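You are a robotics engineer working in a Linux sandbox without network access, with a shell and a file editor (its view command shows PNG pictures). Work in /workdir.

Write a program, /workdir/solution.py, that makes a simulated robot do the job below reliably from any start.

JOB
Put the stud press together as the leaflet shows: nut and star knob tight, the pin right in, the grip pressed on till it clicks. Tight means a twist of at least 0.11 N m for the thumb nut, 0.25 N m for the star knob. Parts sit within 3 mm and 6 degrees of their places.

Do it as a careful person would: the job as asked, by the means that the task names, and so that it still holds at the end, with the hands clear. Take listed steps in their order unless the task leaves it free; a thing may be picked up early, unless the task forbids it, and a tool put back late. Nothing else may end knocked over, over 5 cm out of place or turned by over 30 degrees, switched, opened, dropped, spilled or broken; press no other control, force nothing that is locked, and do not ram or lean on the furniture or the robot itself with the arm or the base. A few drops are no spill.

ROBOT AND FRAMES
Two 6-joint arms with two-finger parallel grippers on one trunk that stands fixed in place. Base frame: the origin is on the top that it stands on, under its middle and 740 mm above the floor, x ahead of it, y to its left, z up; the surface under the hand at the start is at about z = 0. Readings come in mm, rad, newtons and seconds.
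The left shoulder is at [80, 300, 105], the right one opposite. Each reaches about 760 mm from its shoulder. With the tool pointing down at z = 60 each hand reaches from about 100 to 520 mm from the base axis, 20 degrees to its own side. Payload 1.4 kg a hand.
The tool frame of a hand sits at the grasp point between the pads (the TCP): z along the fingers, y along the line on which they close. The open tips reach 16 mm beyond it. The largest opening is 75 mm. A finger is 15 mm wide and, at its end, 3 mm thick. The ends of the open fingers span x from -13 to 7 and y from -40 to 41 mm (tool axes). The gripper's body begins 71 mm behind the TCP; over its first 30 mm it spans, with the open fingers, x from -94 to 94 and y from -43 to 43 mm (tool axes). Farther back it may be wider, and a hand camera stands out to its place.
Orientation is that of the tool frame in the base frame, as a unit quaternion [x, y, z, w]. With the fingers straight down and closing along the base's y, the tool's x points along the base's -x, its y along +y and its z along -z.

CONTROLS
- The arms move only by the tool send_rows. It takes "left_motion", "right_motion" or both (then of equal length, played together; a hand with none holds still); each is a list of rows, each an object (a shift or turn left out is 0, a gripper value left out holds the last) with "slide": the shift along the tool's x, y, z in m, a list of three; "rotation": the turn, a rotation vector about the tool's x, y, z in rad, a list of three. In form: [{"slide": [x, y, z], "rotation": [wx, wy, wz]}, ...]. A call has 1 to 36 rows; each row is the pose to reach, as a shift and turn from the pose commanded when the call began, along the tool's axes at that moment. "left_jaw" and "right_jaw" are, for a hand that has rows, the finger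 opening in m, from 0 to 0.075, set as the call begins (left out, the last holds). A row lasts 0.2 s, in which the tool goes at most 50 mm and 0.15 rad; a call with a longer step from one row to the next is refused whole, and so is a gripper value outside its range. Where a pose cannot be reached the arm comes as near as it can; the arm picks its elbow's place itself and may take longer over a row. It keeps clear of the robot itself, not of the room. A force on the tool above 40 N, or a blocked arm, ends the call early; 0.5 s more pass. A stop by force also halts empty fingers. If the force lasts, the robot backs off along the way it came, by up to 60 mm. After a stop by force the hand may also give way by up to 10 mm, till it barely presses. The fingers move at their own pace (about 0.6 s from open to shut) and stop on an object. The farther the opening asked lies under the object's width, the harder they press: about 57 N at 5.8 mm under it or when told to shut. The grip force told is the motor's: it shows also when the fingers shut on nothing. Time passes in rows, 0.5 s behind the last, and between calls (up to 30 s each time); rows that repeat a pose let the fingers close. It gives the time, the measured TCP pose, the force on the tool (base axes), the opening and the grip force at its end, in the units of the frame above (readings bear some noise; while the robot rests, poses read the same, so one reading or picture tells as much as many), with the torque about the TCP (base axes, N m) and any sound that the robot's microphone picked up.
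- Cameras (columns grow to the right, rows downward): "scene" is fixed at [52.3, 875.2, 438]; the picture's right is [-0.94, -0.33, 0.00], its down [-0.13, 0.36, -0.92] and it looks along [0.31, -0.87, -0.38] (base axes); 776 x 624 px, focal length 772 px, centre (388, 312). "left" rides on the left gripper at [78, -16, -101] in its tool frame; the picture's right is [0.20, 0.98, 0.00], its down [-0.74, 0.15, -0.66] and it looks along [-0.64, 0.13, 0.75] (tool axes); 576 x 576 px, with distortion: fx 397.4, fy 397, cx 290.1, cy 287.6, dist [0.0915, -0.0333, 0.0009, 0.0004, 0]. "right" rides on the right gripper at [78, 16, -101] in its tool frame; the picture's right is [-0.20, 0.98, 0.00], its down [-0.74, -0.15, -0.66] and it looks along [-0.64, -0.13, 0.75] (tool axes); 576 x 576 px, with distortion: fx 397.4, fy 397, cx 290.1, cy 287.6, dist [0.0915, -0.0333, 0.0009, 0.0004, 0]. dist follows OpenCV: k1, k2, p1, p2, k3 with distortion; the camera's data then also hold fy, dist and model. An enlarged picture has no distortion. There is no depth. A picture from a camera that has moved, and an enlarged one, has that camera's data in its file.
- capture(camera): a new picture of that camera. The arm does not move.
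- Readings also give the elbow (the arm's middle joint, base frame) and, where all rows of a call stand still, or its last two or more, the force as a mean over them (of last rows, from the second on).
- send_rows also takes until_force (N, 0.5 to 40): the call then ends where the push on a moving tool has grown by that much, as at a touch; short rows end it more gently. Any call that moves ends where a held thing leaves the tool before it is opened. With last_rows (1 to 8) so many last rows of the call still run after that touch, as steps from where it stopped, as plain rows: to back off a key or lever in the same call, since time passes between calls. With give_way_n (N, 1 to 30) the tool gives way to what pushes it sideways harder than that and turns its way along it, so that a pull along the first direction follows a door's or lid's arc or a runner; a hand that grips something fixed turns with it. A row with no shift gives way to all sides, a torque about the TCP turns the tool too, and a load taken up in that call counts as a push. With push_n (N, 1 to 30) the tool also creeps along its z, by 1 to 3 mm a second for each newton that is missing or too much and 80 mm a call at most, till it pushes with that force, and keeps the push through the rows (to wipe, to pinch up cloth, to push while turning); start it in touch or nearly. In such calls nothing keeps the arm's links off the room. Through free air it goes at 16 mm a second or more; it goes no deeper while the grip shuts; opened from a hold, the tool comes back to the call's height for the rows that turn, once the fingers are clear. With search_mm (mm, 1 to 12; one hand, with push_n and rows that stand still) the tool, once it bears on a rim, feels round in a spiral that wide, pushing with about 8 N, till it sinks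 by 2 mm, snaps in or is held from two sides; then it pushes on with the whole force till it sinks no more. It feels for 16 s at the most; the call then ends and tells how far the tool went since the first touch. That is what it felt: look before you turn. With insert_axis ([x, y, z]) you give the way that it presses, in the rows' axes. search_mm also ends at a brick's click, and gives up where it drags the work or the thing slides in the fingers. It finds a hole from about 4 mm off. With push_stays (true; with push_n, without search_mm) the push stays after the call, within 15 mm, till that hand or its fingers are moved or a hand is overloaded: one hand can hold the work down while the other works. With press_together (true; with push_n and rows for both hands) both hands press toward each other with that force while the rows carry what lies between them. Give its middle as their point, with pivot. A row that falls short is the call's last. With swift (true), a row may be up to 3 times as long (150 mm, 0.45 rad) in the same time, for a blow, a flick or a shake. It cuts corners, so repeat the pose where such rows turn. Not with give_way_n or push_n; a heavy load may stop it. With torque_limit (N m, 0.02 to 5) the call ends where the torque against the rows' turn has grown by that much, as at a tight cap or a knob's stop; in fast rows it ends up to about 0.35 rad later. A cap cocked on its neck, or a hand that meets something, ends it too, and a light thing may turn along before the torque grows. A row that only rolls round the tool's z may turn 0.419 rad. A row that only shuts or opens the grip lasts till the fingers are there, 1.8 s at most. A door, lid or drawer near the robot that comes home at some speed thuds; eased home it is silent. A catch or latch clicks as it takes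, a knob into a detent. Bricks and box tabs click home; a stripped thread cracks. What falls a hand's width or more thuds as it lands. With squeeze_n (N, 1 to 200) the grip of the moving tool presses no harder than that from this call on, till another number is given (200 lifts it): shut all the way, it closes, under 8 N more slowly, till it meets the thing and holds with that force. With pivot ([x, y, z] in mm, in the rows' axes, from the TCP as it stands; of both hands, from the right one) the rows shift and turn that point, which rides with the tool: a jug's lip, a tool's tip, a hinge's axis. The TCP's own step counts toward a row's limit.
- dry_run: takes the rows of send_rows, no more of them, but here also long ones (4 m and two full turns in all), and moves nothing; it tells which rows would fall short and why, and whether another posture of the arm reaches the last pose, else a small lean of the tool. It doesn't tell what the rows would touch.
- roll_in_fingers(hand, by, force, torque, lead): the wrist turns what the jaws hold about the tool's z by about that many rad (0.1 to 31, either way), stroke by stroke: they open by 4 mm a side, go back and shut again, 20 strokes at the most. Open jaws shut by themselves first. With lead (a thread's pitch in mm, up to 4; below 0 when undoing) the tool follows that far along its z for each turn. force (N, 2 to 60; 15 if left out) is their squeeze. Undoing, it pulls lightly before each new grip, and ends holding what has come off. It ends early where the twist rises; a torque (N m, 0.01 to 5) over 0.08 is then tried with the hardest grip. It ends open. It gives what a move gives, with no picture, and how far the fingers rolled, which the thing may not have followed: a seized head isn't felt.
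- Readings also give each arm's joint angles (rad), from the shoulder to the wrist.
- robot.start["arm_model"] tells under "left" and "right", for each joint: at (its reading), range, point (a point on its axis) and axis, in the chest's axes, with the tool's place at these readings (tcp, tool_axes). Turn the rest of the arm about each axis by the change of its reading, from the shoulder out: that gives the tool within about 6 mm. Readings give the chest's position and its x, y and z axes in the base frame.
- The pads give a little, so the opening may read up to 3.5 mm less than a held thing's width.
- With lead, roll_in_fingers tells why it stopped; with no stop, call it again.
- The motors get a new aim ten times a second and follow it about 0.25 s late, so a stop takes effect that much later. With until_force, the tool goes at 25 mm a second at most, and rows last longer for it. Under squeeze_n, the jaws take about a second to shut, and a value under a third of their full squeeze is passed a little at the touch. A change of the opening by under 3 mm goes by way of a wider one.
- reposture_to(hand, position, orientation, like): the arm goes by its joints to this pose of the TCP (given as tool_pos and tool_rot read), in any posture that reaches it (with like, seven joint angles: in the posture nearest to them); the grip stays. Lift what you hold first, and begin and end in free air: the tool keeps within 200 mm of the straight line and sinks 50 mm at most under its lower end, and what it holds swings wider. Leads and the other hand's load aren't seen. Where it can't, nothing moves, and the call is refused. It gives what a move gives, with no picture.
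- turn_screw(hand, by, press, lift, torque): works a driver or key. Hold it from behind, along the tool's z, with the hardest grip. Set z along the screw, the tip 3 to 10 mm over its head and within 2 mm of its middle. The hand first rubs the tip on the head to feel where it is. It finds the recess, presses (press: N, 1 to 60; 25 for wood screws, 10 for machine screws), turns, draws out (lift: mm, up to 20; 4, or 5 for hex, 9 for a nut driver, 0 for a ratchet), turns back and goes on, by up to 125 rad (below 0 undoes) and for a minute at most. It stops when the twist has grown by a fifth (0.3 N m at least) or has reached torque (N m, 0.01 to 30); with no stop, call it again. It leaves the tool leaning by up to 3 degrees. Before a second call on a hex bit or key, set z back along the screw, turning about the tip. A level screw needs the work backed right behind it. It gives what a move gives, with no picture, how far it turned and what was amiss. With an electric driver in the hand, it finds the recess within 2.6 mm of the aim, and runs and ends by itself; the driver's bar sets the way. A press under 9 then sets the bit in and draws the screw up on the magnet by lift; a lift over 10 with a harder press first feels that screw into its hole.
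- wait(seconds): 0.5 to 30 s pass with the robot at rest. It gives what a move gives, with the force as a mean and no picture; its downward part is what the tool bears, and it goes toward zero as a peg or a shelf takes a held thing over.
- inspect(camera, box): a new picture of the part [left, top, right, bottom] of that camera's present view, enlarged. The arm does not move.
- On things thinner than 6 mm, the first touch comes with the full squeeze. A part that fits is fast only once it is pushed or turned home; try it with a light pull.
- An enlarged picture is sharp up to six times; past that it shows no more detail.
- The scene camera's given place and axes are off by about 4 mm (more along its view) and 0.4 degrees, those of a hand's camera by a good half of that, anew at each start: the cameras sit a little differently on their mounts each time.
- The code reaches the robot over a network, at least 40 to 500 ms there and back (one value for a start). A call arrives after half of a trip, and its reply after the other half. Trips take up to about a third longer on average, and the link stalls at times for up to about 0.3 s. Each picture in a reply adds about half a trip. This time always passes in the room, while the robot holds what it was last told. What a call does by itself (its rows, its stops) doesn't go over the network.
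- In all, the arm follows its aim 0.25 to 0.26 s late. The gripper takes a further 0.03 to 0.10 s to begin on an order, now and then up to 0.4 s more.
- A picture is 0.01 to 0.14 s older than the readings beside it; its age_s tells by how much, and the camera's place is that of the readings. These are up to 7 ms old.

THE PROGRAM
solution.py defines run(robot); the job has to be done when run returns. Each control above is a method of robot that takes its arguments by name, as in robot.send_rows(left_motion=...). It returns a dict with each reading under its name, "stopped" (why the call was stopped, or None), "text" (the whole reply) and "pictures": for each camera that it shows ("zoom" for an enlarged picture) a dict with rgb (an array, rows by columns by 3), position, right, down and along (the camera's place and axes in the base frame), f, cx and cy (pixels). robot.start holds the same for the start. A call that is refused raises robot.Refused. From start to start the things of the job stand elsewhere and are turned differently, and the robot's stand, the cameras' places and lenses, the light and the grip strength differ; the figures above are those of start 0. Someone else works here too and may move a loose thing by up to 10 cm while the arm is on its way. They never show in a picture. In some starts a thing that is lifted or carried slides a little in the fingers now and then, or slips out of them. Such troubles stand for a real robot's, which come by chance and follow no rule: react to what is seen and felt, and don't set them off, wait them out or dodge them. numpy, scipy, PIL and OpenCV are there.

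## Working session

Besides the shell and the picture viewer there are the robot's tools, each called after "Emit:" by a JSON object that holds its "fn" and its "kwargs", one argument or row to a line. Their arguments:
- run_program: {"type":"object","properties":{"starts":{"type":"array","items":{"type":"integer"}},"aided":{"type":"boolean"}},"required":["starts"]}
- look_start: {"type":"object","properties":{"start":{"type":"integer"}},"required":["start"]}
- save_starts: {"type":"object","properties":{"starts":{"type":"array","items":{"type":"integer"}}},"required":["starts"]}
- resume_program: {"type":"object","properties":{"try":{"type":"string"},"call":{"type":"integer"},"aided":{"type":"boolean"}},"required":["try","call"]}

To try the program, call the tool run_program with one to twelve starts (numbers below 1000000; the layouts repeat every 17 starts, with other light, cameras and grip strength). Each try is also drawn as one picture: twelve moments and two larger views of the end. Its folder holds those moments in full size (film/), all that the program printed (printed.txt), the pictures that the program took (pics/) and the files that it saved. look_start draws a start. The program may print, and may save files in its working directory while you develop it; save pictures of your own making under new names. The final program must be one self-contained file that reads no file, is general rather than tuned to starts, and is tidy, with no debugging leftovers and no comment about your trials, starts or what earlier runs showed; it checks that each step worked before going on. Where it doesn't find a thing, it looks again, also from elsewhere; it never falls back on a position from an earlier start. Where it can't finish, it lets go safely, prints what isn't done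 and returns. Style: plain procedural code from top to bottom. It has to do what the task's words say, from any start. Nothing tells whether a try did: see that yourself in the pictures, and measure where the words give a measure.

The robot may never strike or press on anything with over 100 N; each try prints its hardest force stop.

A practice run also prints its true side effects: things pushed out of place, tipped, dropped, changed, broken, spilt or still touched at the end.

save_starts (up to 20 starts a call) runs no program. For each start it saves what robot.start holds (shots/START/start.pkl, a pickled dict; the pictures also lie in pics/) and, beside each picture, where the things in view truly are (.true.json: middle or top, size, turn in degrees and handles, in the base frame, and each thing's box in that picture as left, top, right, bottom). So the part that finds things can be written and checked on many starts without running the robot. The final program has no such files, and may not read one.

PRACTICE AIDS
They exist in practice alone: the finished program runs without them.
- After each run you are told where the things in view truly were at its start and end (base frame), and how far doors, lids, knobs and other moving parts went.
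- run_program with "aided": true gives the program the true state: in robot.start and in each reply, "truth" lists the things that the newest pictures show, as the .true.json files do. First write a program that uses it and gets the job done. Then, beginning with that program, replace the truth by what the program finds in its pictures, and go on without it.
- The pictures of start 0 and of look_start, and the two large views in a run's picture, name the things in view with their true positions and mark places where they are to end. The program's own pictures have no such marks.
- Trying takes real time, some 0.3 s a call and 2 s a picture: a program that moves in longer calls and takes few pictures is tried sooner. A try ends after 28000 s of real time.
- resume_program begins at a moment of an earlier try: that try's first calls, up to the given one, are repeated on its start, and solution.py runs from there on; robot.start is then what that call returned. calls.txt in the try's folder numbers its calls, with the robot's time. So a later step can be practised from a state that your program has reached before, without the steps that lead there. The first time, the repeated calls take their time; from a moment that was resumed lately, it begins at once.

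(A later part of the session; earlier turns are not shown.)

```bash
cd /workdir && cat src/13* src/14*
```

```text
# ---------------------------------------------------------------- fitting parts

GENTLE = 27.0


def anchor(cell, view, host):
    """Corrects a view's pose so that a fixed piece of the press lies in the picture where it is known to be."""
    axes, sights = view.pose[:3, :3], sights_of(cell, host, [view])
    spread = block_diag(axes * [1.5, 1.5, 0.1], 0.01 * DEG * axes)
    starts = [host.pose, *shifted(host.pose, arc((0, 0), 3.5, 0, 315, 8) @ axes.T[:2])]
    found = max((fit_shape(host.shape, start, sights, spread, (3.0, 1.5, 0.7), host.pose) for start in starts),
                key=lambda place: edge_match(host.shape, place, sights)[0] - 0.008 * norm((place - host.pose)[:3, 3]))
    match, length = edge_match(host.shape, found, sights)
    log('   anchor', view.camera, match, length, (found - host.pose)[:3, 3])  #DEV
    if match > 0.25 and length > 40:
        view.pose = host.pose @ inverse(found) @ view.pose
    return view


def agree_with(cell, views, host):
    """Makes views agree with a part's host. The lever has play in its fork, so it is measured anew first."""
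    if host.name == "lever":
        match, place = refit(host, sights_of(cell, host, views), loose(1.5, 1.5, 1.5, 0.2))
        log('   lever', match, difference(place, host.pose) / [1, 1, 1, DEG, DEG, DEG])  #DEV
        if match > 0.25:
            host.pose = place
    return [anchor(cell, view, host) for view in views]


def seat_views(cell, thing, arms, middle, reach=42.0):
    """Enlarged pictures round a point of the press from these hands, made to agree with the part's host."""
    host = cell.things[STEPS[thing.name].host]
    reach *= 2 if host.name == "lever" else 1
    return agree_with(cell, [look(cell, arm, middle + reach * np.r_[np.eye(3), -np.eye(3)]) for arm in arms], host)


def post_watcher(cell, arm, thing):
    """Brings the other hand's camera to watch from the side as a held part is fitted. Gives the arms that can look."""
    step, watcher, (seat, way) = STEPS[thing.name], cell.arms[OTHER[arm.name]], seat_of(cell, thing)
    if watcher.stays:
        return [arm, watcher]
    mouth = seat[:3, 3] + way * (0 if thing.name == "lever" else step.depth)
    own = unit(np.cross(way, np.cross(camera_pose(arm, arm.joints)[:3, 3] - mouth, way)))
    points = mouth + np.outer(np.linspace(8, HOVER + 14, 40), way) + RANDOM.uniform(-7, 7, (40, 3))
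    angles = np.linspace(*stroke_ends(cell, arm, thing), 6) if step.twist else np.zeros(1)
    tools = seat @ turn(Z, angles) @ inverse(arm.grasp)
    arm.booked = list(joints_for(arm, np.r_[tools, tools[:1] @ pose(-BACK * Z)]))
    posted = go_and_see(cell, watcher, points, screens_for(cell, [thing]), lambda ways: 2 * (ways @ own) ** 2 + 2 * abs(ways @ way - 0.3))
    arm.booked = []
    return [arm, watcher] if posted else [arm]


def tool_at(cell, arm, out):
    """The tool's pose with the held part so far out from its place. The ram goes by way of where the spring stands."""
    seat, way = seat_of(cell, arm.holds)
    if arm.holds.name == "ram":
        seat = shifted(seat, (cell.things["spring"].pose - seat)[:3, 3] * [1, 1, 0] * np.interp(out, [82, 94], [0, 0.7]))
    return shifted(seat, way * out) @ inverse(arm.grasp)


def line_up(cell, arm, lookers, out, within, free):
    """Runs the held part up to so far out from its place till the cameras see it come there, but for the free direction."""
    for attempt in range(7):
        goal = tool_at(cell, arm, out)
        trace(cell, arm, joints_for(arm, goal) + arm.run_up)
        measure_grasp(cell, arm, seat_views(cell, arm.holds, lookers, arm.holds.pose[:3, 3]))
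        miss = difference(tool_at(cell, arm, out) @ arm.grasp, arm.holds.pose)
        log('   line', miss / [1, 1, 1, DEG, DEG, DEG])  #DEV
        correct(arm, goal, 0.6 if attempt else 1.0)
        if attempt and norm(np.cross(miss[:3], free)) < within and norm(miss[:3]) < 2 and norm(miss[3:]) < 1.5 * DEG:
            break


def feel_round(cell, arm, goal, way, push):
    """Leads the soft arm round in a widening spiral, so that a part that bears on a rim slips into the hole."""
    across = unit(np.cross(way, RANDOM.normal(size=3)))
    shifts = rot(np.outer(np.arange(30) * 0.7, way)) @ across * np.r_[np.linspace(1.5, 5 + push, 27), 3, 1.5, 0][:, None]
    trace(cell, arm, joints_for(arm, shifted(goal, shifts)), -push * way)


def feed_in(cell, arm, lookers, mouth):
    """Tries the held part in a mouth so far out from its place and, if it enters, feeds it on, pushing where it sticks.

    Gives how far it is still out.
    """
    thing, step, (seat, way) = arm.holds, STEPS[arm.holds.name], seat_of(cell, arm.holds)
    trace(cell, arm, joints_for(arm, tool_at(cell, arm, max(mouth - 4.5, -1.0))) + arm.run_up)
    pushes = [push for push in (0, 0, 1.5, 3, 6, 9, 13, 18, 24, 30) if push <= step.push]
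    before, stuck, cell.clicked = mouth, 0, False
    while True:
        if thing.name == "lever":
            measure_grasp(cell, arm, seat_views(cell, thing, lookers, thing.pose[:3, 3]))
        out = off_seat(cell, thing)[0]
        log('   feed', pushes[stuck], out, difference(thing.pose, seat) / [1, 1, 1, DEG, DEG, DEG], arm.force)  #DEV
        stuck = max(stuck - 2, 0) if out < before - 2.3 else stuck + 1
        home = cell.clicked if thing.name == "grip" else out < (step.caught if step.twist else step.short + 0.8)
        entered = out < mouth - (10 if thing.name == "grip" else 2.3)
        if home or stuck >= (len(pushes) if entered else 1 if mouth in (0, 100) else 3):
            return out
        goal, before = tool_at(cell, arm, max(out - (4 if stuck else 8), step.short - 2)), min(out, before)
        if stuck and pushes[stuck] < 5:
            feel_round(cell, arm, goal, way, pushes[stuck])
        else:
            slide(cell, arm, goal, 2.5, push=-pushes[stuck] * way)


def bring_to_press(cell, arm, tool):
    """Carries the held part to just off its place, which has this tool pose. Gives the arms whose cameras see it."""
    thing, step = arm.holds, STEPS[arm.holds.name]
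    thing.spin = inverse(cell.things[step.host].pose @ step.seat) @ tool @ arm.grasp
    hover = tool_at(cell, arm, step.depth + HOVER)
    park(cell, cell.arms[OTHER[arm.name]])
    travel(cell, arm, joints_for(arm, hover))
    settle(cell, arm, hover, 2.0)
    lookers = post_watcher(cell, arm, thing)
    measure_grasp(cell, arm, [look(cell, each, outline_of(thing)) for each in lookers])
    snapshot(cell, 'hover ' + thing.name)  #DEV
    return lookers


def insert(cell, arm, lookers):
    """Puts the held part into its place. Where it meets a second rim on the way, it is lined up anew."""
    thing, step = arm.holds, STEPS[arm.holds.name]
    mouth, way = step.depth, seat_of(cell, thing)[1]
    for _ in range(6):
        arm.run_up = run_up(arm, tool_at(cell, arm, mouth), way)
        line_up(cell, arm, lookers, mouth + 3.5, 0.8, way)
        out = feed_in(cell, arm, lookers, mouth)
        if out < step.caught:
            return
        mouth = out + 0.5 if 12 < out < mouth - 6 else mouth
    raise Trouble(f"the {thing.name} would not go in")


def fetch_and_insert(cell, thing):
    """Gives the arm that now holds the part in its place, and the arms whose cameras see it."""
    arm, tool = fetch(cell, thing)
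    snapshot(cell, 'held ' + thing.name)  #DEV
    lookers = bring_to_press(cell, arm, tool)
    insert(cell, arm, lookers)
    return arm, lookers


def inspect_seat(cell, thing, lookers):
    """Measures a part that was let go on the press. Tells whether it is there."""
    middle, reach = outline_of(thing).mean(axis=0), max(42.0, thing.shape.radius)
    sights = sights_of(cell, thing, seat_views(cell, thing, lookers, middle, reach))
    thing.pose = max(spun(thing, thing.pose), key=lambda guess: edge_match(
        thing.shape, fit_shape(thing.shape, guess, sights, loose(1, 8, 1, 0.5)), sights))
    match, thing.pose = refit(thing, sights, loose(2, 3 if len(thing.turns) == 1 else 12, 2, 1))
    log('  seated', thing.name, 'match', match, np.array(off_seat(cell, thing)) / [1, 1, DEG], difference(thing.pose, seat_of(cell, thing)[0]) / [1, 1, 1, DEG, DEG, DEG])  #DEV
    show(cell, 'seated', sights, thing, thing.pose)  #DEV
    return match > 0.3


def sits(cell, thing, within=None):
    """Whether a part is right in its place or, given a distance, about in line with it and no farther out than that.

    Only the spring has no stud or bore to centre it.
    """
    out, beside, askew = off_seat(cell, thing)
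    within, play = (within, 1.8) if within else (min(STEPS[thing.name].caught + 0.3, 2.4), 1.0)
    return -2.5 * play < out < within and beside < (2.4 if thing.name == "spring" else 4.3) and askew < 5.5 * DEG * play


def stroke_gap(thing):
    return 2 * norm(thing.shape.corners[:, :2]).max() + LEAVE - 1


def stroke_ends(cell, arm, thing):
    """The angles between which the hand has room to turn a part on its thread."""
    angles, space = np.arange(-120, 121, 4) * DEG, surroundings(cell, arm, [thing.name], alone=True)
    joints = joints_for(arm, seat_of(cell, thing)[0] @ turn(Z, angles) @ inverse(arm.grasp))
    ease = np.minimum(50 * joint_room(joints) - 2, clearance(cell, space, arm, joints, stroke_gap(thing)))
    stretches = ndimage.label(ease >= min(ease[24:31].min(), 1.0))[0]
    low, high = angles[stretches == stretches[30]][[0, -1]]
    return low, min(high, low + 144 * DEG)


def screw_on(cell, arm, lookers):
    """Turns the held part down its thread stroke by stroke, till the wrist has twice felt it tight.

    The fingers squeeze only so hard that they slip before the thread comes to harm.
    """
    thing, step, (seat, way) = arm.holds, STEPS[arm.holds.name], seat_of(cell, arm.holds)
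    (low, high), grasp = stroke_ends(cell, arm, thing), shifted(arm.grasp, -Y * arm.grasp[1, 3])
    log('  strokes', low / DEG, high / DEG)  #DEV

    def sweep(start, end, waits, **options):
        angles = np.r_[[start] * waits, np.linspace(start, end, int(abs(end - start) / 0.13) + 2)]
        return trace(cell, arm, joints_for(arm, shifted(seat, way * max(out, 0)) @ turn(Z, angles) @ inverse(grasp)), **options)

    arm.holds, out, squeeze, twists = None, off_seat(cell, thing)[0], GENTLE, []
    advance, turned, tight = step.pitch * (high - low) / (2 * np.pi), 0.0, 0
    for stroke in range(int((step.depth + 6) / advance)):
        stopped = sweep(high if stroke else 0.0, low, 0, push=-way * 3 * (out > step.caught - 2.5), torque_limit=1.2 * step.twist)
        twists.append((arm.torque + np.cross((arm.tool - seat)[:3, 3], arm.force) / 1000) @ way)
        tight += stopped or twists[-1] - np.clip(np.median(twists), -0.03, 0.08) > step.twist
        out, turned = out - advance, turned + high - low
        log('   turn', stroke, out, 'twist', twists[-1], arm.force, arm.gap, arm.squeeze, (unchain(inverse(arm.foot) @ arm.aim) - arm.motors) / DEG)  #DEV
        sweep(low, high, 3, jaw=stroke_gap(thing))
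        if tight == 2 or turned > (6 if out < 3 else 12):
            thing.pose = shifted(thing.pose, way * (max(out, 0) - off_seat(cell, thing)[0]))
            if not (inspect_seat(cell, thing, lookers) and sits(cell, thing, step.depth)):
                raise Trouble(f"the {thing.name} is not on its thread")
            if tight == 2 and sits(cell, thing):
                return
            if off_seat(cell, thing)[0] > out + 0.6 * step.pitch and sits(cell, thing):
                squeeze *= 1.3
            out, turned, tight = off_seat(cell, thing)[0], 0.0, tight * sits(cell, thing)
        jaws(cell, arm, 0, min(squeeze, 200))
        if not -8 < arm.gap - arm.width < 5:
            raise Trouble(f"the {thing.name} is not on its thread")
    raise Trouble(f"the {thing.name} would not come tight")


def push_home(cell, thing, push):
    """Presses on a part's end with the shut fingertips."""
    way, out = seat_of(cell, thing)[1], off_seat(cell, thing)[0]
    tools = fingertip_poses(apply(seat_of(cell, thing)[0], Z * thing.shape.corners[:, 2].max()), -way, 4000)
    costs = [handling_costs(cell, arm, surroundings(cell, arm, [thing.name], alone=True), tools, 0.0, (out + HOVER) * way)
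             + 3 * angle_between(tools[:, :3, 2], -way) for arm in cell.arms.values()]
    if not np.isfinite(np.min(costs)):
        raise Trouble(f"the {thing.name} cannot be reached")
    side, k = divmod(np.argmin(costs), len(tools))
    arm, tool = cell.arms[HANDS[side]], tools[k]
    park(cell, cell.arms[OTHER[arm.name]])
    travel(cell, arm, joints_for(arm, shifted(tool, (out + HOVER) * way)), 1.0)
    settle(cell, arm, shifted(tool, (out + 7) * way), 1.0)
    slide(cell, arm, shifted(tool, (out - 2) * way), 2.0)
    for share in (0.5, 1.0):
        slide(cell, arm, tool, 2.0, push=-way * share * push)
        log('   push', difference(arm.tool, tool)[:3], arm.force)  #DEV
    slide(cell, arm, shifted(tool, (out + HOVER) * way))


def press_in(cell, thing, within):
    """Presses a part that is on its way in till it is seen to be right in and, if it is the grip, has clicked."""
    host = cell.things[STEPS[thing.name].host]
    shown = [thing, host] if host.name == "lever" else [thing]
    for attempt in range(5):
        middle = outline_of(thing).mean(axis=0)
        outline = np.r_[middle + 50 * np.eye(3), middle - 50 * np.eye(3), outline_of(shown[-1])]
        views = look_round(cell, shown, outline, 2, across=[1.5 * seat_of(cell, thing)[1]])
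        riding = inverse(host.pose) @ thing.pose
        sights = sights_of(cell, thing, agree_with(cell, views, host))
        thing.pose = host.pose @ riding
        match, thing.pose = refit(thing, sights, loose(2, 1, 1))
        log('  pressed', match, np.array(off_seat(cell, thing)) / [1, 1, DEG], cell.clicked)  #DEV
        show(cell, 'seated', sights, thing, thing.pose)  #DEV
        if match < 0.3 or not on_press(cell, thing):
            thing.fitted = thing.checked = False
            raise Trouble(f"the {thing.name} is not where it was put")
        if off_seat(cell, thing)[0] < within and (cell.clicked or thing.name != "grip"):
            return
        push_home(cell, thing, STEPS[thing.name].push * min(attempt + 1, 3) / 3)
        thing.pose = seat_of(cell, thing)[0]
    raise Trouble(f"the {thing.name} would not go right in")


def take_in_place(cell, thing):
    """Takes hold of a part that is already on its thread. Gives the arm."""
    out, way = off_seat(cell, thing)[0], seat_of(cell, thing)[1]
    arm, costs, tools = min(((arm, *seat_options(cell, arm, thing, thing.grasps)) for arm in cell.arms.values()),
                            key=lambda option: option[1].min())
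    grasp, spin = np.unravel_index(costs.argmin(), costs.shape)
    arm.grasp, arm.width = thing.grasps.poses[grasp], thing.grasps.widths[grasp]
    thing.spin = thing.spin @ inverse(seat_of(cell, thing)[0]) @ tools[grasp, spin] @ arm.grasp
    tool = shifted(tools[grasp, spin], way * max(out, 0))
    park(cell, cell.arms[OTHER[arm.name]])
    travel(cell, arm, joints_for(arm, tool @ pose(-BACK * Z)), stroke_gap(thing))
    settle(cell, arm, tool @ pose(-BACK * Z), 1.5)
    settle(cell, arm, tool, 1.0, 3)
    jaws(cell, arm, 0, GENTLE)
    arm.holds, thing.pose = thing, arm.tool @ arm.grasp
    return arm


def in_place(cell, thing, within=None):
    """Whether a part that no hand holds is already on the press, as after it has slipped into its place."""
    if holder_of(cell, thing):
        return False
    locate(cell, thing)
    return sits(cell, thing, within)


def confirm(cell, thing, lookers):
    """Makes sure that a part sits in its place."""
    if not (inspect_seat(cell, thing, lookers) and sits(cell, thing)):
        thing.fitted = thing.checked = False
        raise Trouble(f"the {thing.name} does not sit right")


def leave_in_place(cell, arm, thing, lookers):
    back_off(cell, arm, max(arm.gap, arm.width + LEAVE))
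    confirm(cell, thing, lookers)


def fit_part(cell, thing):
    """Fetches a part, puts it in its place and makes sure that it sits there."""
    if not in_place(cell, thing):
        arm, lookers = fetch_and_insert(cell, thing)
        leave_in_place(cell, arm, thing, lookers)
    thing.fitted = True


def fit_ram(cell, ram):
    """Puts the ram through spring and bore, and lets go of it only if the spring is still there to bear it."""
    spring = cell.things["spring"]
    if not in_place(cell, ram):
        arm, tool = fetch(cell, ram)
        snapshot(cell, 'held ram')  #DEV
        lookers = bring_to_press(cell, arm, tool)
        confirm(cell, spring, lookers)
        insert(cell, arm, lookers)
        confirm(cell, spring, lookers)
        leave_in_place(cell, arm, ram, lookers)
    ram.fitted = True


def fit_threaded(cell, thing):
    """Fetches the nut or the knob, sets it on its stud and screws it tight."""
    if in_place(cell, thing, STEPS[thing.name].depth + 2):
        arm = take_in_place(cell, thing)
        lookers = post_watcher(cell, arm, thing)
    else:
        arm, lookers = fetch_and_insert(cell, thing)
    screw_on(cell, arm, lookers)
    leave_in_place(cell, arm, thing, lookers)
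    if thing.name == "knob":
        remeasure(cell, cell.things["head"], loose(1, 2, 0.2, 0.1))
    thing.fitted = True


def remeasure(cell, thing, spread):
    """Measures a fitted part from several sides, as others are to go onto it."""
    thing.pose = seat_of(cell, thing)[0]
    views = look_round(cell, [thing], outline_of(thing), 3)
    views = [anchor(cell, view, cell.things[STEPS[thing.name].host]) for view in views]
    match, place = refit(thing, sights_of(cell, thing, views), spread)
    log('  again', thing.name, match, difference(place, seat_of(cell, thing)[0]) / [1, 1, 1, DEG, DEG, DEG])  #DEV
    show(cell, 'seated', sights_of(cell, thing, views), thing, place)  #DEV
    if match > 0.3:
        thing.pose = place


def reserve_room(cell):
    """Chooses a posture for the hand with the pin that leaves the hand with the lever a good one too."""
    (left, right), lever, pin = cell.arms.values(), cell.things["lever"], cell.things["pin"]
    left.reserved, options = [], [(np.inf, [])]
    costs, tools = seat_options(cell, right, lever, lever.grasps)
    for k in np.argsort(costs[:, 0])[:40:5]:
        right.reserved = [joints_for(right, tools[k, 0])]
        pin_costs, pin_tools = seat_options(cell, left, pin, pin.grasps)
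        tool = pin_tools.reshape(-1, 4, 4)[pin_costs.argmin()]
        options.append((costs[k, 0] + pin_costs.min(), joints_for(left, shifted(tool, np.outer([0, 45], seat_of(cell, pin)[1])))))
    log('  reserve', [round(float(option[0]), 1) for option in options])  #DEV
    left.reserved, right.reserved = min(options, key=lambda option: option[0])[1], []


def fit_lever(cell, lever):
    """The lever would tip out of its fork, so the right hand goes on holding it there; the left has the pin ready."""
    (left, right), pin = cell.arms.values(), cell.things["pin"]
    if not holder_of(cell, lever):
        if not left.holds:
            locate(cell, pin)
            if lying_options(cell, left, pin, pin.grasps, pin.pose[None], lift_for(cell, pin))[0].min() > 4:
                fetch(cell, pin)
        if left.holds:
            set_aside(cell, left)
        reserve_room(cell)
    right.reserved = [joints_for(right, fetch(cell, lever)[1])]
    snapshot(cell, 'got lever')  #DEV
    fetch(cell, pin)
    lookers = fetch_and_insert(cell, lever)[1]
    line_up(cell, right, lookers, 0.0, 0.5, seat_of(cell, pin)[1])
    right.stays = lever.fitted = True


def fit_pin(cell, pin):
    """Puts the pin through fork and lever, lets go of both, and presses the pin right in."""
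    left, right = cell.arms.values()
    if not in_place(cell, pin, 12.0 if right.stays else 22.0):
        if not right.stays:
            cell.things["lever"].fitted = False
            raise Trouble("the lever is without its pin")
        fetch_and_insert(cell, pin)
        back_off(cell, left, left.width + LEAVE)
    if right.stays:
        back_off(cell, right, right.width + SPARE)
    left.reserved = right.reserved = []
    snapshot(cell, 'pin in')  #DEV
    press_in(cell, pin, 1.2)
    pin.fitted = True


def fit_grip(cell, grip):
    """Slides the grip onto the lever, presses it on till it clicks, and sees that the pin has not worked its way out."""
    remeasure(cell, cell.things["lever"], loose(0.5, 2))
    if not in_place(cell, grip, 25.0):
        arm = fetch_and_insert(cell, grip)[0]
        back_off(cell, arm, arm.width + LEAVE)
        if cell.clicked:
            grip.pose = seat_of(cell, grip)[0]
    press_in(cell, grip, 2.5)
    press_in(cell, cell.things["pin"], 1.2)
    grip.fitted = True
# ---------------------------------------------------------------- the job

PATIENCE = 7


def new_cell(robot):
    """All that is known of the robot and the bench."""
    start, shapes = robot.start, {**hand_shapes(), **press_shapes()}
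    cell = Record(robot=robot, arms={hand: new_arm(start, hand) for hand in HANDS}, shapes=shapes, bench={},
                  lenses={hand: new_view(start["pictures"][hand], hand) for hand in HANDS},
                  things={name: new_thing(shapes, name) for name in THINGS}, clutter=np.zeros((1, 3)),
                  walls=np.array([(0, -1, 0, -500.0)]), clicked=False)
    take_readings(cell, start)
    return cell


def unfold(cell):
    """Lifts the hands from where they start."""
    for arm in cell.arms.values():
        swing(cell, arm, np.array([0, -0.2, 1.26, 1.6, 0, 0]), jaw=4)
        swing(cell, arm, PARK)


def get_bearings(cell, base):
    """Calibrates the arms, finds the things and measures the press's base."""
    views = survey(cell)
    if not calibrate(cell, views):
        raise Trouble("the pictures of the bench do not agree")
    for view in views:
        arm = cell.arms[view.camera]
        view.screens = hand_pieces(cell, arm, true_chain(arm, view.joints)[0], view.gap)[:3]
    take_readings(cell, cell.robot.wait(seconds=0.5))
    keep(cell, 'survey', views)  #DEV
    search(cell, views, base)
    locate(cell, base)
    base.fitted = True


def clear_up(cell, empty_hands):
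    """Gets the arms back into free air after trouble and, if need be, puts down what they hold."""
    take_readings(cell, cell.robot.wait(seconds=0.5))
    pin = cell.things["pin"]
    for arm in cell.arms.values():
        if empty_hands and arm.stays:
            if pin.pose is not None and not holder_of(cell, pin) and sits(cell, pin, 20):
                back_off(cell, arm, arm.width + SPARE)
            else:
                arm.stays = arm.holds.fitted = False
        retreat(cell, arm)
    for arm in cell.arms.values():
        if empty_hands and arm.holds:
            set_aside(cell, arm)


def attempt(cell, action, *arguments, tries=1):
    """Tells whether an action went through without trouble in so many tries."""
    for _ in range(tries):
        try:
            action(cell, *arguments)
            return True
        except (Trouble, cell.robot.Refused) as trouble:
            print("Trouble:", trouble)
            log('TROUBLE', trouble)  #DEV
    return False


def run(robot):
    cell = resumed(robot)  #DEV
    if not cell:  #DEV
        cell = new_cell(Counted(robot))  #DEV
        attempt(cell, unfold, tries=2)  #DEV
    #FINAL cell = new_cell(robot)
    #FINAL attempt(cell, unfold, tries=2)
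    actions = {"base": get_bearings, "nut": fit_threaded, "knob": fit_threaded, "lever": fit_lever, "pin": fit_pin,
               "grip": fit_grip}
    order = [cell.things[name] for name in ("base", *STEPS)]
    while (thing := next((thing for thing in order if not thing.fitted), None)) and thing.failures < PATIENCE:
        if thing.name not in PLAN: break  #DEV
        snapshot(cell, 'before ' + thing.name)  #DEV
        if not attempt(cell, actions.get(thing.name, fit_part), thing):
            thing.failures += 1
            attempt(cell, clear_up, thing.failures % 2 == 0, tries=3)
    attempt(cell, clear_up, True, tries=3)
    for arm in cell.arms.values():
        attempt(cell, park, arm, tries=3)
    missing = [STEPS[name].title for name in STEPS if not cell.things[name].fitted]
    print("Not done: " + ", ".join(missing) + "." if missing else "The press is put together.")
```

```bash
cd /workdir && grep -rn "fit_ram" --include=*.py . | grep -v "^./w/lib.py" | head; ls w; ls runs/020_start55 | head -20
```

```text
./src/13_assembling.py:307:def fit_ram(cell, ram):
./solution.py:2311:def fit_ram(cell, ram):
./w/src_bak3/13_assembling.py:296:def fit_ram(cell, ram):
./w/src_bak2/13_assembling.py:296:def fit_ram(cell, ram):
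./runs/019_start42/solution.py:2253:def fit_ram(cell, ram):
./runs/016_start28/solution.py:2171:def fit_ram(cell, ram):
./runs/017_start25/solution.py:2225:def fit_ram(cell, ram):
./runs/016_start18/solution.py:2171:def fit_ram(cell, ram):
./runs/016_start26/solution.py:2171:def fit_ram(cell, ram):
./runs/019_start44/solution.py:2253:def fit_ram(cell, ram):
GT.pkl
J
L
M
P11.pkl
SH.pkl
TH.pkl
__pycache__
a1.py
a2.py
a3.py
a4.py
a5.py
a6.py
a7.py
b1.py
b2.py
b3.py
b4.py
b5.py
b6.py
b7.py
ba.py
ba11.pkl
big.png
c1.py
c2.py
c3.py
c4.py
cell0.pkl
cell10.pkl
cell12.pkl
cell13.pkl
cell14.pkl
cell16.pkl
cell18.pkl
cell2.pkl
cell22.pkl
cell23.pkl
cell26.pkl
cell28.pkl
cell3.pkl
cell4.pkl
cell6.pkl
cell7.pkl
cell8.pkl
close11.pkl
d_base.png
d_die.png
d_grip.png
d_guide.png
d_head.png
d_knob.png
d_lever.png
d_nut.png
d_pin.png
d_ram.png
d_spring.png
devlog.py
dims.py
dry.pkl
e1.py
e2.py
e3.py
e4.py
ed.py
exp1.py
exp_close.py
exp_dry.py
exp_survey.py
f1.py
g1.py
g2.py
g3.py
id.py
id2.py
kin.py
leaf.png
leaflet_keep.png
lib.py
m.png
m2.png
m23.png
m26.png
ma.png
mb.png
mk.py
mk1.log
mk2.log
mock.py
mont.py
o1.txt
o2.txt
off.py
p1.py
p2.py
plan.py
plan1.py
q1.py
q2.py
q3.py
q4.py
q5.py
q6.py
r1.py
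rd.py
rect.py
reg.py
s1.py
s2.py
s3.py
snaps.txt
src_bak1
src_bak2
src_bak3
sv.py
t.py
t1.py
t2.py
t3.py
v0.png
v1.py
v10.png
v12.png
v2.png
v3.png
v4.png
v6.png
v7.png
v8.png
001.pkl
001_close_base.jpg
002.pkl
002_close_die.jpg
003.pkl
003_hover_die.jpg
004.pkl
004_grasp_die.jpg
005.pkl
005_grasp_die.jpg
006.pkl
006_grasp_die.jpg
007.pkl
007_grasp_die.jpg
008.pkl
008_seated_die.jpg
009.pkl
009_close_guide.jpg
010.pkl
010_hover_guide.jpg
```

```bash
cd /workdir && cat src/09* src/10*
```

```text
# ---------------------------------------------------------------- finding things

GRID, SURE = 3.0, 0.65
WORKSPACE = np.array([[-60, -520, 0], [620, 560, 165]])


def colour_map(cell, view):
    """Which of the known colours each pixel has; what the hands hide is unseen."""
    if view.colours is not None:
        return view.colours
    tint = tints(view.rgb, 1.0)
    red, blue = np.moveaxis(tint[..., :2] - cell.bench[view.camera], -1, 0)
    hue, strength = np.arctan2(blue, red) / DEG, np.hypot(red, blue)
    dark = tint[..., 2] < np.median(np.r_[tint[strength < 0.06, 2], 4.7]) - 0.75
    colours = np.select([(strength < 0.09) & dark, strength < 0.09, abs(hue) > 150, hue > 92, hue > 28,
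                         (hue > 0) | (red > 0.62) & (hue > -25), hue > -47], [UNSEEN, BENCH, UNSEEN, BLUE, GREY, RED, WOOD], BRASS)
    size = len(colours) // 8
    rays = sight_lines(view, np.indices((size, size)).T * 8 + 3.5)
    free = unblocked(view, apply(view.pose, 500 * rays), view.screens, -1).reshape(size, size).astype(np.uint8)
    view.colours = colours.astype(np.uint8) * np.kron(cv2.erode(free, np.ones((3, 3))), np.ones((8, 8), np.uint8))
    return view.colours


def count_colours(views, maps, points):
    """For each point, how many views show each colour in its direction."""
    counts = np.zeros((len(points), 7), np.uint8)
    for view, colours in zip(views, maps):
        local = (points - view.pose[:3, 3]) @ view.pose[:3, :3]
        ahead = np.flatnonzero(np.maximum(abs(local[:, 0]), abs(local[:, 1])) < 0.72 * local[:, 2])
        column, row = np.clip(np.rint(project(view, points[ahead])).astype(int), -1, len(colours)).T + 1
        counts[ahead, np.pad(colours, 1)[row, column]] += 1
    return counts


def colour_volume(cell, views, region):
    """For each cell of a region, the share of the views that show each colour there."""
    maps = [colour_map(cell, view) for view in views]
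    plain = [cv2.erode((colours == BENCH).astype(np.uint8), np.ones((11, 11))) for colours in maps]
    size = np.ceil((region[1] - region[0]) / (3 * GRID)).astype(int)
    coarse = region[0] + (np.indices(size).reshape(3, -1).T + 0.5) * 3 * GRID
    doubtful = (count_colours(views, plain, coarse)[:, BENCH] < 4) & count_colours(views, maps, coarse)[:, GREY:].any(axis=1)
    fine = np.flatnonzero(np.kron(doubtful.reshape(size), np.ones((3, 3, 3), bool)))
    shares = np.zeros((7, *3 * size), np.float16)
    shares[BENCH] = 1
    for batch in np.array_split(fine, 30):
        cells = np.unravel_index(batch, 3 * size)
        counts = count_colours(views, maps, region[0] + (np.transpose(cells) + 0.5) * GRID)
        shares[:, *cells] = counts.T / (counts[:, BENCH:].sum(axis=1) + 1.0)
    return Record(corner=region[0], shares=shares)


def values_at(volume, field, points):
    cells = np.clip((points - volume.corner) / GRID, 0, np.array(field.shape) - 1).astype(int)
    return field[cells[..., 0], cells[..., 1], cells[..., 2]]


def unexplained(things, points, margin):
    """Which points lie farther than the margin from all of these things."""
    free = np.ones(len(points), bool)
    for thing in things:
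        free &= distance_to(thing.shape.solids, apply(inverse(thing.pose), points), margin) >= margin
    return free


def taken_up(volume, marked, things, margin):
    """Which of the volume's marked cells lie within the margin of one of these things."""
    taken = np.zeros_like(marked)
    for thing in things:
        corners = apply(thing.pose, thing.shape.bounds) - volume.corner
        low, high = np.maximum([corners.min(axis=0) - margin, corners.max(axis=0) + margin + GRID], 0).astype(int) // int(GRID)
        cells = np.argwhere(marked[*map(slice, low, high)]) + low
        taken[*cells.T] |= ~unexplained([thing], volume.corner + (cells + 0.5) * GRID, margin)
    return taken


def colour_field(cell, volume, thing):
    """High where the volume holds something of the thing's colour that is neither bulky nor another known thing."""
    shares = volume.shares
    doubt = {RED: 5.0, WOOD: 4.0, GREY: 1.5}.get(thing.colour, 1.0)
    field = np.maximum(shares[thing.colour].astype(np.float32) - doubt * shares[BENCH], -0.2)
    if thing.colour == GREY:
        bulky = (shares[BENCH, :, :, 0] < 0.1) & (ndimage.uniform_filter(shares[RED, :, :, 0].astype(float), 15) < 0.55)
        bulky = ndimage.binary_opening(ndimage.binary_closing(bulky, iterations=2), np.ones((19, 19)))
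        field[ndimage.binary_dilation(bulky, iterations=4)] *= 0.3
    field[taken_up(volume, field > 0, standing_things(cell, [thing.name]), 2.0)] = 0
    return field


def likely_poses(volume, field, thing, rests, count):
    """The poses in which the thing best fills its colour's field and leaves it empty all round, with their scores."""
    shape = thing.shape

    def score(places, points=250):
        core, halo = [apply(places, cloud[:points]) for cloud in (shape.core, shape.halo)]
        around = np.maximum(values_at(volume, field, halo), 0) * (halo[..., 2] > 0)
        return values_at(volume, field, core).mean(axis=1) - 0.9 * around.mean(axis=1)

    step, trials = 2 if shape.radius > 35 else 1, []
    for rest in rests:
        low, high = np.percentile(apply(rest, shape.core)[:, 2] - volume.corner[2], [10, 95]) // GRID
        layer = field[:, :, int(low):int(high) + 1].max(axis=2, initial=0) > 0.25
        layer = ndimage.maximum_filter(ndimage.minimum_filter(layer, 2), 4)
        spots = volume.corner[:2] + (step * np.argwhere(layer[::step, ::step]) + 0.5) * GRID
        span = 2 * np.pi / (len(thing.turns) if abs(rest[2, 2]) > 0.99 else 1)
        for yaw in np.arange(0, span - 0.01, min(0.35, 9 / shape.radius)):
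            places = pose(np.c_[spots, np.zeros(len(spots))]) @ (turn(Z, yaw) @ rest)
            trials.append(places[np.argsort(-score(places, 30))[:max(12, int(100 / span))]])
    trials, found = np.concatenate(trials), []
    trials = trials[np.argsort(-score(trials))]
    while len(trials) and len(found) < count:
        best = trials[0]
        axis = Z if len(thing.turns) > 1 else X
        apart = norm(apply(trials, shape.middle) - apply(best, shape.middle))
        alike = apart < 6 + 0.15 * shape.radius
        alike &= (angle_between(trials[:, :3, :3] @ axis, best[:3, :3] @ axis) < 0.5) & (trials[:, 2, :3] @ best[2, :3] > 0.95)
        crowded = sum(norm(apply(place, shape.middle) - apply(best, shape.middle)) < shape.radius
                      for _, place in found if abs(place[2, 2] - best[2, 2]) < 0.4) > 2
        trials = trials[~alike & ~(crowded & (apart < shape.radius) & (abs(trials[:, 2, 2] - best[2, 2]) < 0.4))]
        for scatter in (3.0, 2.0, 1.0):
            steps = RANDOM.normal(size=(80, 6)) * scatter * np.array([1, 1, 0, 0, 0, 1.3 / shape.radius])
            places = np.r_[[best], nudged(best @ pose(shape.middle), steps) @ pose(-shape.middle)]
            best = places[score(places).argmax()]
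        found.append((score(best[None])[0], best))
    return found


def sights_of(cell, thing, views):
    """Each view with what may hide the thing in it."""
    others = [(other.shape, other.pose) for other in cell.things.values() if other is not thing and other.pose is not None]
    return [(view, view.screens + others) for view in views]


def fit_resting(thing, place, sights, reaches):
    """Fits a thing as lying level and, if that leaves doubt, as lying anyhow. Gives the match and the pose."""
    level = fit_shape(thing.shape, place, sights, loose(4, 8, 0.3, 0.03), reaches)
    match = edge_match(thing.shape, level, sights)[0]
    if len(thing.rests) > 1 and 0.2 < match < 0.6:
        tilted = fit_shape(thing.shape, level, sights, loose(4, 8), reaches)
        return max((match, level), (edge_match(thing.shape, tilted, sights)[0] - 0.04, tilted), key=lambda pair: pair[0])
    return match, level


def colour_match(cell, thing, place, sights):
    """How much more the pictures show the thing's colour on it than round it."""
    on, around = [0.0], [0.0]
    surface, halo = apply(place, thing.shape.skin[::len(thing.shape.skin) // 150]), apply(place, thing.shape.halo[:200])
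    for view, screens in sights:
        behind = halo + 60 * unit(halo - view.pose[:3, 3])
        for found, points in ((on, surface), (around, behind)):
            points = points[unblocked(view, points, [(thing.shape, place), *screens])]
            colours = colour_map(cell, view)[*np.rint(project(view, points)).astype(int).T[::-1]]
            found += list(colours[colours != UNSEEN] == thing.colour)
    return np.mean(on) - np.mean(around)


def judge(cell, thing, place, views, reach):
    """Fits a thing near a guessed pose in the views that show it best. Gives how sure the find is, and the pose.

    It is less sure where the thing has been looked for in vain.
    """
    points = apply(place, thing.shape.skin[::len(thing.shape.skin) // 30])
    worth = [(unblocked(view, points, screens).mean() * view.focal[0] / norm(view.pose[:3, 3] - points[0]), k)
             for k, (view, screens) in enumerate(sights_of(cell, thing, views))]
    sights = sights_of(cell, thing, [views[k] for _, k in sorted(worth)[-6:]])
    match, place = fit_resting(thing, place, sights, (reach, reach / 2, 1.5))
    misses = sum(norm(apply(place, thing.shape.middle) - apply(wrong, thing.shape.middle)) < thing.shape.radius
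                 and abs(place[2, 2] - wrong[2, 2]) < 0.3 for wrong in thing.not_at)
    return match + 0.4 * min(colour_match(cell, thing, place, sights), 0.6) - 0.08 * misses, place


def holder_seats(cell, thing):
    """The poses that a part has in the block or on the rest or, once it has been handled, on the press."""
    block, rest, seats = cell.things["block"].pose, cell.things["rest"].pose, []
    if thing.name in ("die", "ram", "pin") and block is not None:
        seats = [block @ pose([x, 0, thing.lift]) for x in ([0] if thing.name == "ram" else [-45, 45])]
    if thing.name == "lever" and rest is not None:
        seats = [rest @ pose([-65, -27.5, 15.7]) @ turn(X, np.pi / 2)]
    if thing.name == "grip" and rest is not None:
        seats = [rest @ pose([-40 * way, 32, 22.3]) @ turn(Y, way * np.pi / 2) for way in (1, -1)]
    if thing.handled and cell.things[STEPS[thing.name].host].fitted:
        seats += press_seats(cell, thing)
    return seats


def press_seats(cell, thing):
    """The poses that a part has in its place and on its way into it."""
    seat, way = seat_of(cell, thing)
    return [place for out in np.arange(0, min(STEPS[thing.name].depth, 36) + 1, 4.0)
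            for place in spun(thing, shifted(seat, way * out))]


def best_find(cell, thing, views, volume):
    """How sure the best find of a thing is, and its pose.

    It is looked for in its holder, which counts for more, then upright, then lying anyhow and, if it may have
    fallen there, on top of other things.
    """
    reach = 8.0 if thing.shape.radius > 60 else 4.0
    parts = [other for other in standing_things(cell, [thing.name]) if other.name in STEPS]
    seated = [judge(cell, thing, seat, views, reach) for seat in holder_seats(cell, thing)
              if unexplained(parts, apply(seat, thing.shape.core), 0.1).mean() > 0.8]
    finds = [(0.0, None)] + [(sure + 0.25, place) for sure, place in seated]
    stages = [(thing.rests[:1], [0]), (thing.rests, {0, thing.lift}), (thing.rests, [12, BED, 36, SHOULDER + HEAD_HEIGHT])]
    for rests, lifts in stages[1:] if thing.handled else stages[:1 + (thing.name in STEPS)]:
        if max(sure for sure, _ in finds) < SURE:
            rests = [shifted(rest, Z * lift) for rest in rests for lift in lifts]
            guesses = likely_poses(volume, colour_field(cell, volume, thing), thing, rests, 24 if len(rests) > 1 else 14)
            for filling, place in sorted(guesses, key=lambda guess: -guess[0]):
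                if filling > max(0.08, (0.5 if max(sure for sure, _ in finds) < 0.74 else 0.95) * guesses[0][0]):
                    finds.append(judge(cell, thing, place, views, reach))
                    if finds[-1][0] > 0.45:
                        finds += [judge(cell, thing, guess, views, reach) for guess in slid(thing, finds[-1][1])[1:]]
    log('hunt', thing.name, *[(round(float(r[0]), 2), *apply(r[1], thing.shape.middle).astype(int).tolist(), round(float(r[1][2, 2]), 1)) for r in sorted(finds[1:], key=lambda r: -r[0])[:3]])  #DEV
    return max(finds, key=lambda find: find[0])


def hunt(cell, views, wanted):
    """Looks in the views for the things whose places are not known: the holders, the wanted part and sure finds first."""
    volume = colour_volume(cell, views, WORKSPACE)
    order = sorted(cell.things.values(), key=lambda thing: (thing.name in STEPS, thing is not wanted))
    for least in (SURE, 0.5):
        for thing in [thing for thing in order if thing.pose is None]:
            sure, place = best_find(cell, thing, views, volume)
            if sure > (0.35 if thing is wanted else least if thing.name in STEPS else 0.5):
                thing.pose = place
    return volume


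def note_clutter(cell, views, volume):
    """Notes the walls round the bench and, as points, whatever stands on it and is not one of the known things.

    What is bulky is a leaflet on its stand, which leans away from the robot.
    """
    ground = np.stack(np.meshgrid(np.arange(-60, 800, 6), np.arange(-720, 720, 6), [1], indexing="ij"), axis=-1)[:, :, 0]
    bench = count_colours(views, [view.colours for view in views], ground.reshape(-1, 3))[:, BENCH].reshape(ground.shape[:2])
    patches = ndimage.label(ndimage.binary_opening(bench > 1, np.ones((5, 5))))[0]
    free = ground[patches == 1 + np.bincount(patches.ravel())[1:].argmax()]
    cell.walls = np.array([(*way, -np.max(free @ way)) for way in (X, Y, -Y)])

    unknown = unexplained(standing_things(cell), ground.reshape(-1, 3), 10.0).reshape(bench.shape)
    bulky = ndimage.binary_opening((bench == 0) & unknown & (ground[..., 0] > 300), np.ones((19, 19)))
    stands = np.dstack([bulky & np.roll(bulky, int(0.45 * level), axis=0) for level in range(47)])
    stands = np.r_[np.zeros((1, 3)), np.argwhere(stands & ~ndimage.binary_erosion(stands)) * 6.0 + ground[0, 0]]

    solid = ndimage.binary_opening(volume.shares[BENCH] < 0.08, np.ones((3, 3, 1)))
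    solid &= ~taken_up(volume, solid, standing_things(cell), 22.0)
    solid = np.logical_and.accumulate(ndimage.binary_opening(solid, np.ones((5, 5, 1))), axis=2)
    solid[:int((150 - volume.corner[0]) / GRID), :, 8:] = False
    points = volume.corner + (np.argwhere(solid & ~ndimage.binary_erosion(solid, border_value=1))[::2] + 0.5) * GRID
    points = np.r_[stands, points[(points[:, 2] < 30) | (cKDTree(stands[:, :2]).query(points[:, :2])[0] > 20)]]
    cell.clutter = points[(points @ cell.walls[:, :3].T + cell.walls[:, 3] < 0).all(axis=1)]
# ---------------------------------------------------------------- looking

# Postures of the left arm, in degrees, that look over its half of the bench from high above anything on it.
SURVEY = np.array([
    (17, -52, 101, 95, 27, -49), (46, 2, 85, 84, 46, -111), (26, -8, 87, 97, 34, -113), (-29, 26, 59, 87, 56, -96),
    (-43, -14, 93, 95, 48, -49), (-41, 4, 79, 94, 54, -5), (-57, -13, 80, 97, 9, -45), (-36, -23, 92, 97, -18, -110),
    (-6, -17, 84, 97, -5, -112), (-50, -6, 99, 29, 14, -113), (-45, 34, 22, 94, 12, -45), (-47, 7, 66, 96, -19, 21),
    (-74, 4, 82, 97, -46, 100), (-46, 33, 27, 97, -6, 101), (-16, 5, 68, 97, -1, 110), (28, -27, 93, 97, 6, 104),
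    (-14, -25, 102, 86, -31, 109), (-91, -44, 102, 92, -24, 93)]) * DEG


def look(cell, arm, points=None):
    """A picture from a hand's camera; with points, enlarged round them."""
    if points is None:
        picture = cell.robot.capture(camera=arm.name)["pictures"][arm.name]
    else:
        lens = cell.lenses[arm.name]
        lens.pose = camera_pose(arm, arm.joints)
        pixels, size = project(lens, points), lens.rgb.shape[0]
        half = np.clip(np.ptp(pixels, axis=0).max() / 2 + 18, size / 12, size / 2)
        middle = np.clip((pixels.min(axis=0) + pixels.max(axis=0)) / 2, half, size - half)
        corners = [int(round(v)) for v in (*(middle - half), *(middle + half))]
        picture = cell.robot.inspect(camera=arm.name, box=corners)["pictures"]["zoom"]
    view, other = hand_view(arm, picture), cell.arms[OTHER[arm.name]]
    view.screens = hand_pieces(cell, arm, arm.tool, arm.gap)[:3] + hand_pieces(cell, other, other.tool, other.gap)
    return view


def viewpoint(cell, arm, points, screens, dislike):
    """Joint readings from which a hand's camera sees the points, or None. dislike rates the directions to the camera."""
    count, middle = 20000, points.mean(axis=0)
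    away = RANDOM.uniform(175, 330, count) + 2 * norm(points - middle).max()
    spots = apply(arm.mount, unit(RANDOM.uniform([-0.3, -0.45, 1], [0.3, -0.3, 1], (count, 3))) * away[:, None])
    axes = Rotation.random(count, RANDOM).as_matrix()
    tools = pose(middle - (axes @ spots[..., None])[..., 0], axes)
    joints = joints_for(arm, tools)
    costs = dislike(unit((tools @ arm.mount)[:, :3, 3] - middle)) + away / 500 + norm((joints - arm.joints) * JOINT_LEVER) / 2500
    order = np.argsort(costs)
    order = order[joint_room(joints[order]) > 0.08]
    space, lens, other = surroundings(cell, arm), cell.lenses[arm.name], cell.arms[OTHER[arm.name]]
    links = arm_balls(cell, other, other.joints[None], other.gap)[0, -10:]
    screens, best = screens + hand_pieces(cell, other, other.tool, other.gap), (np.inf, None)
    for k in order[:700]:
        if costs[k] > best[0]:
            break
        if clearance(cell, space, arm, joints[k], arm.gap, load_of(arm))[0] < 20:
            continue
        lens.pose = tools[k] @ arm.mount
        if (cdist(np.linspace(lens.pose[:3, 3], middle, 12), links[:, :3]) > links[:, 3]).all():
            seen = unblocked(lens, points, screens + hand_pieces(cell, arm, tools[k], arm.gap)[:3]).mean()
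            if seen > 0.15 and costs[k] + 2 * (1 - seen) < best[0]:
                best = (costs[k] + 2 * (1 - seen), joints[k])
    return best[1]


def go_and_see(cell, arm, points, screens, dislike):
    """Takes a hand's camera to where it sees the points. Tells whether it got there."""
    for _ in range(2):
        joints = viewpoint(cell, arm, points, screens, dislike)
        route = None if joints is None else find_route(cell, arm, joints, arm.gap)
        if route is not None:
            travel(cell, arm, joints, route=route)
            return True
    return False


def unlike(taken):
    """A rating of directions that favours looking slantwise from above, and across these directions."""
    return lambda ways: sum(1.5 * (ways @ way) ** 2 for way in taken) + abs(ways[:, 2] - 0.6)


def nearer_first(cell, place):
    return sorted(cell.arms.values(), key=lambda arm: (arm.holds is not None, norm(arm.foot[:3, 3] - place)))


def look_round(cell, things, outline, count, first=None, across=()):
    """Up to so many pictures of some things from different sides, by whichever hand can take them."""
    views, points = [], np.concatenate([sample_points(thing) for thing in things])
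    for arm in nearer_first(cell, points[0]):
        while len(views) < count and not arm.stays:
            taken = [unit(view.pose[:3, 3] - points.mean(axis=0)) for view in views]
            park(cell, cell.arms[OTHER[arm.name]])
            if not go_and_see(cell, arm, points, screens_for(cell, things), first if first and not views else unlike([*taken, *across])):
                break
            views.append(look(cell, arm, outline))
    return views


def screens_for(cell, things):
    return [(other.shape, other.pose) for other in standing_things(cell, [thing.name for thing in things])]


def outline_of(thing):
    return apply(thing.pose, thing.shape.bounds)


def sample_points(thing):
    """A few points on a thing's upper surfaces."""
    points = apply(thing.pose, thing.shape.skin[::len(thing.shape.skin) // 60])
    return points[points[:, 2] > np.percentile(points[:, 2], 35)]


def survey(cell):
    """Pictures of the whole bench from the free hands. Where there is no room, the arm is turned less far."""
    views = []
    for arm in cell.arms.values():
        park(cell, arm)
    for arm in [arm for arm in cell.arms.values() if not arm.holds]:
        side, space = SIDE[arm.name], surroundings(cell, arm)
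        for posture in SURVEY:
            choices = posture * [(side * share, 1, 1, 1, side, side) for share in np.linspace(1, 0.3, 15)]
            for joints in choices[clearance(cell, space, arm, choices, arm.gap) > 18][:1]:
                travel(cell, arm, joints, 4.0)
                views.append(look(cell, arm))
        park(cell, arm)
    return views


def search(cell, views, wanted):
    """Finds out from a survey which loose things still lie where they did, and where the others are."""
    for thing in standing_things(cell):
        if not thing.fitted and judge(cell, thing, thing.pose, views, 3.0)[0] < 0.5:
            thing.pose = None
    for thing in cell.things.values():
        thing.checked &= thing.pose is not None
    note_clutter(cell, views, hunt(cell, views, wanted))


def close_guesses(cell, thing):
    """The poses that a thing may have where it was seen from afar.

    A round one may lie either way round, but not with its head in the block.
    """
    middle = outline_of(thing).mean(axis=0)
    flipped, turned = [pose(middle) @ turn(axis, np.pi) @ pose(-middle) @ thing.pose for axis in (thing.pose[:3, 0], Z)]
    if thing.shape.wire and flipped[2, 2] > 0:
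        return spun(thing, flipped)
    if on_press(cell, thing):
        return spun(thing, thing.pose) + press_seats(cell, thing)
    ways = [thing.pose, flipped, turned] if len(thing.turns) == ROUND and not thing.shape.wire else spun(thing, thing.pose)
    block = [other for other in standing_things(cell, [thing.name]) if other.name == "block"]
    head_free = unexplained(block, apply(np.array(ways), Z * (thing.shape.bounds[-1] - 4)), 6.0)
    return [guess for way, free in zip(ways, head_free) if free or not head_free.any() for guess in slid(thing, way)]


def best_lookalike(cell, thing, place, sights):
    """How well the best of the other loose brass parts fits where a brass part seems to be, top on top."""
    matches = [0.0]
    for other in cell.things.values():
        if other.colour == thing.colour == BRASS and other is not thing and not (other.fitted or other.handled):
            guess = place @ pose(Z * (thing.shape.bounds[-1] - other.shape.bounds[-1]))
            matches.append(fit_resting(other, guess, sights, (4.0, 1.5, 0.8))[0])
    return max(matches)


def look_closely(cell, thing):
    """Fits a thing in enlarged pictures. Tells whether it is there."""
    count, least = (2, 0.44) if thing.name in STEPS else (4, 0.33)
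    endwise = (lambda ways: -3 * abs(ways @ thing.pose[:3, 2])) if thing.name == "grip" and not on_press(cell, thing) else None
    views = look_round(cell, [thing], outline_of(thing), count, endwise)
    sights = sights_of(cell, thing, views)
    match, place = max((fit_resting(thing, guess, sights, reaches) for guess in close_guesses(cell, thing)
                        for reaches in ((4.0, 1.5, 0.8), (1.5, 0.8))), key=lambda find: find[0])
    log(' close', thing.name, len(views), 'match', match, best_lookalike(cell, thing, place, sights), difference(place, thing.pose) / [1, 1, 1, DEG, DEG, DEG], place[:3, 3])  #DEV
    show(cell, 'close', sights, thing, place)  #DEV
    if match > max(least - 0.02 * thing.failures, best_lookalike(cell, thing, place, sights) - 0.04):
        thing.pose, thing.match, thing.not_at = place, match, []
    elif views:
        thing.pose, thing.not_at = None, [*thing.not_at, thing.pose]
    return thing.pose is not None


def locate(cell, thing):
    """Makes sure of where a thing is. If it is not there, looks the whole bench over, in the end also among its likes."""
    views = []
    for _ in range(5):
        if thing.pose is None:
            for other in standing_things(cell):
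                if views and other.colour == thing.colour and not (other.checked or other.fitted):
                    other.pose = None
            views = views or survey(cell)
            search(cell, views, thing)
        if thing.pose is not None and (thing.checked or look_closely(cell, thing)):
            thing.checked = True
            return
    raise Trouble(f"the {thing.name} is nowhere to be seen")
```

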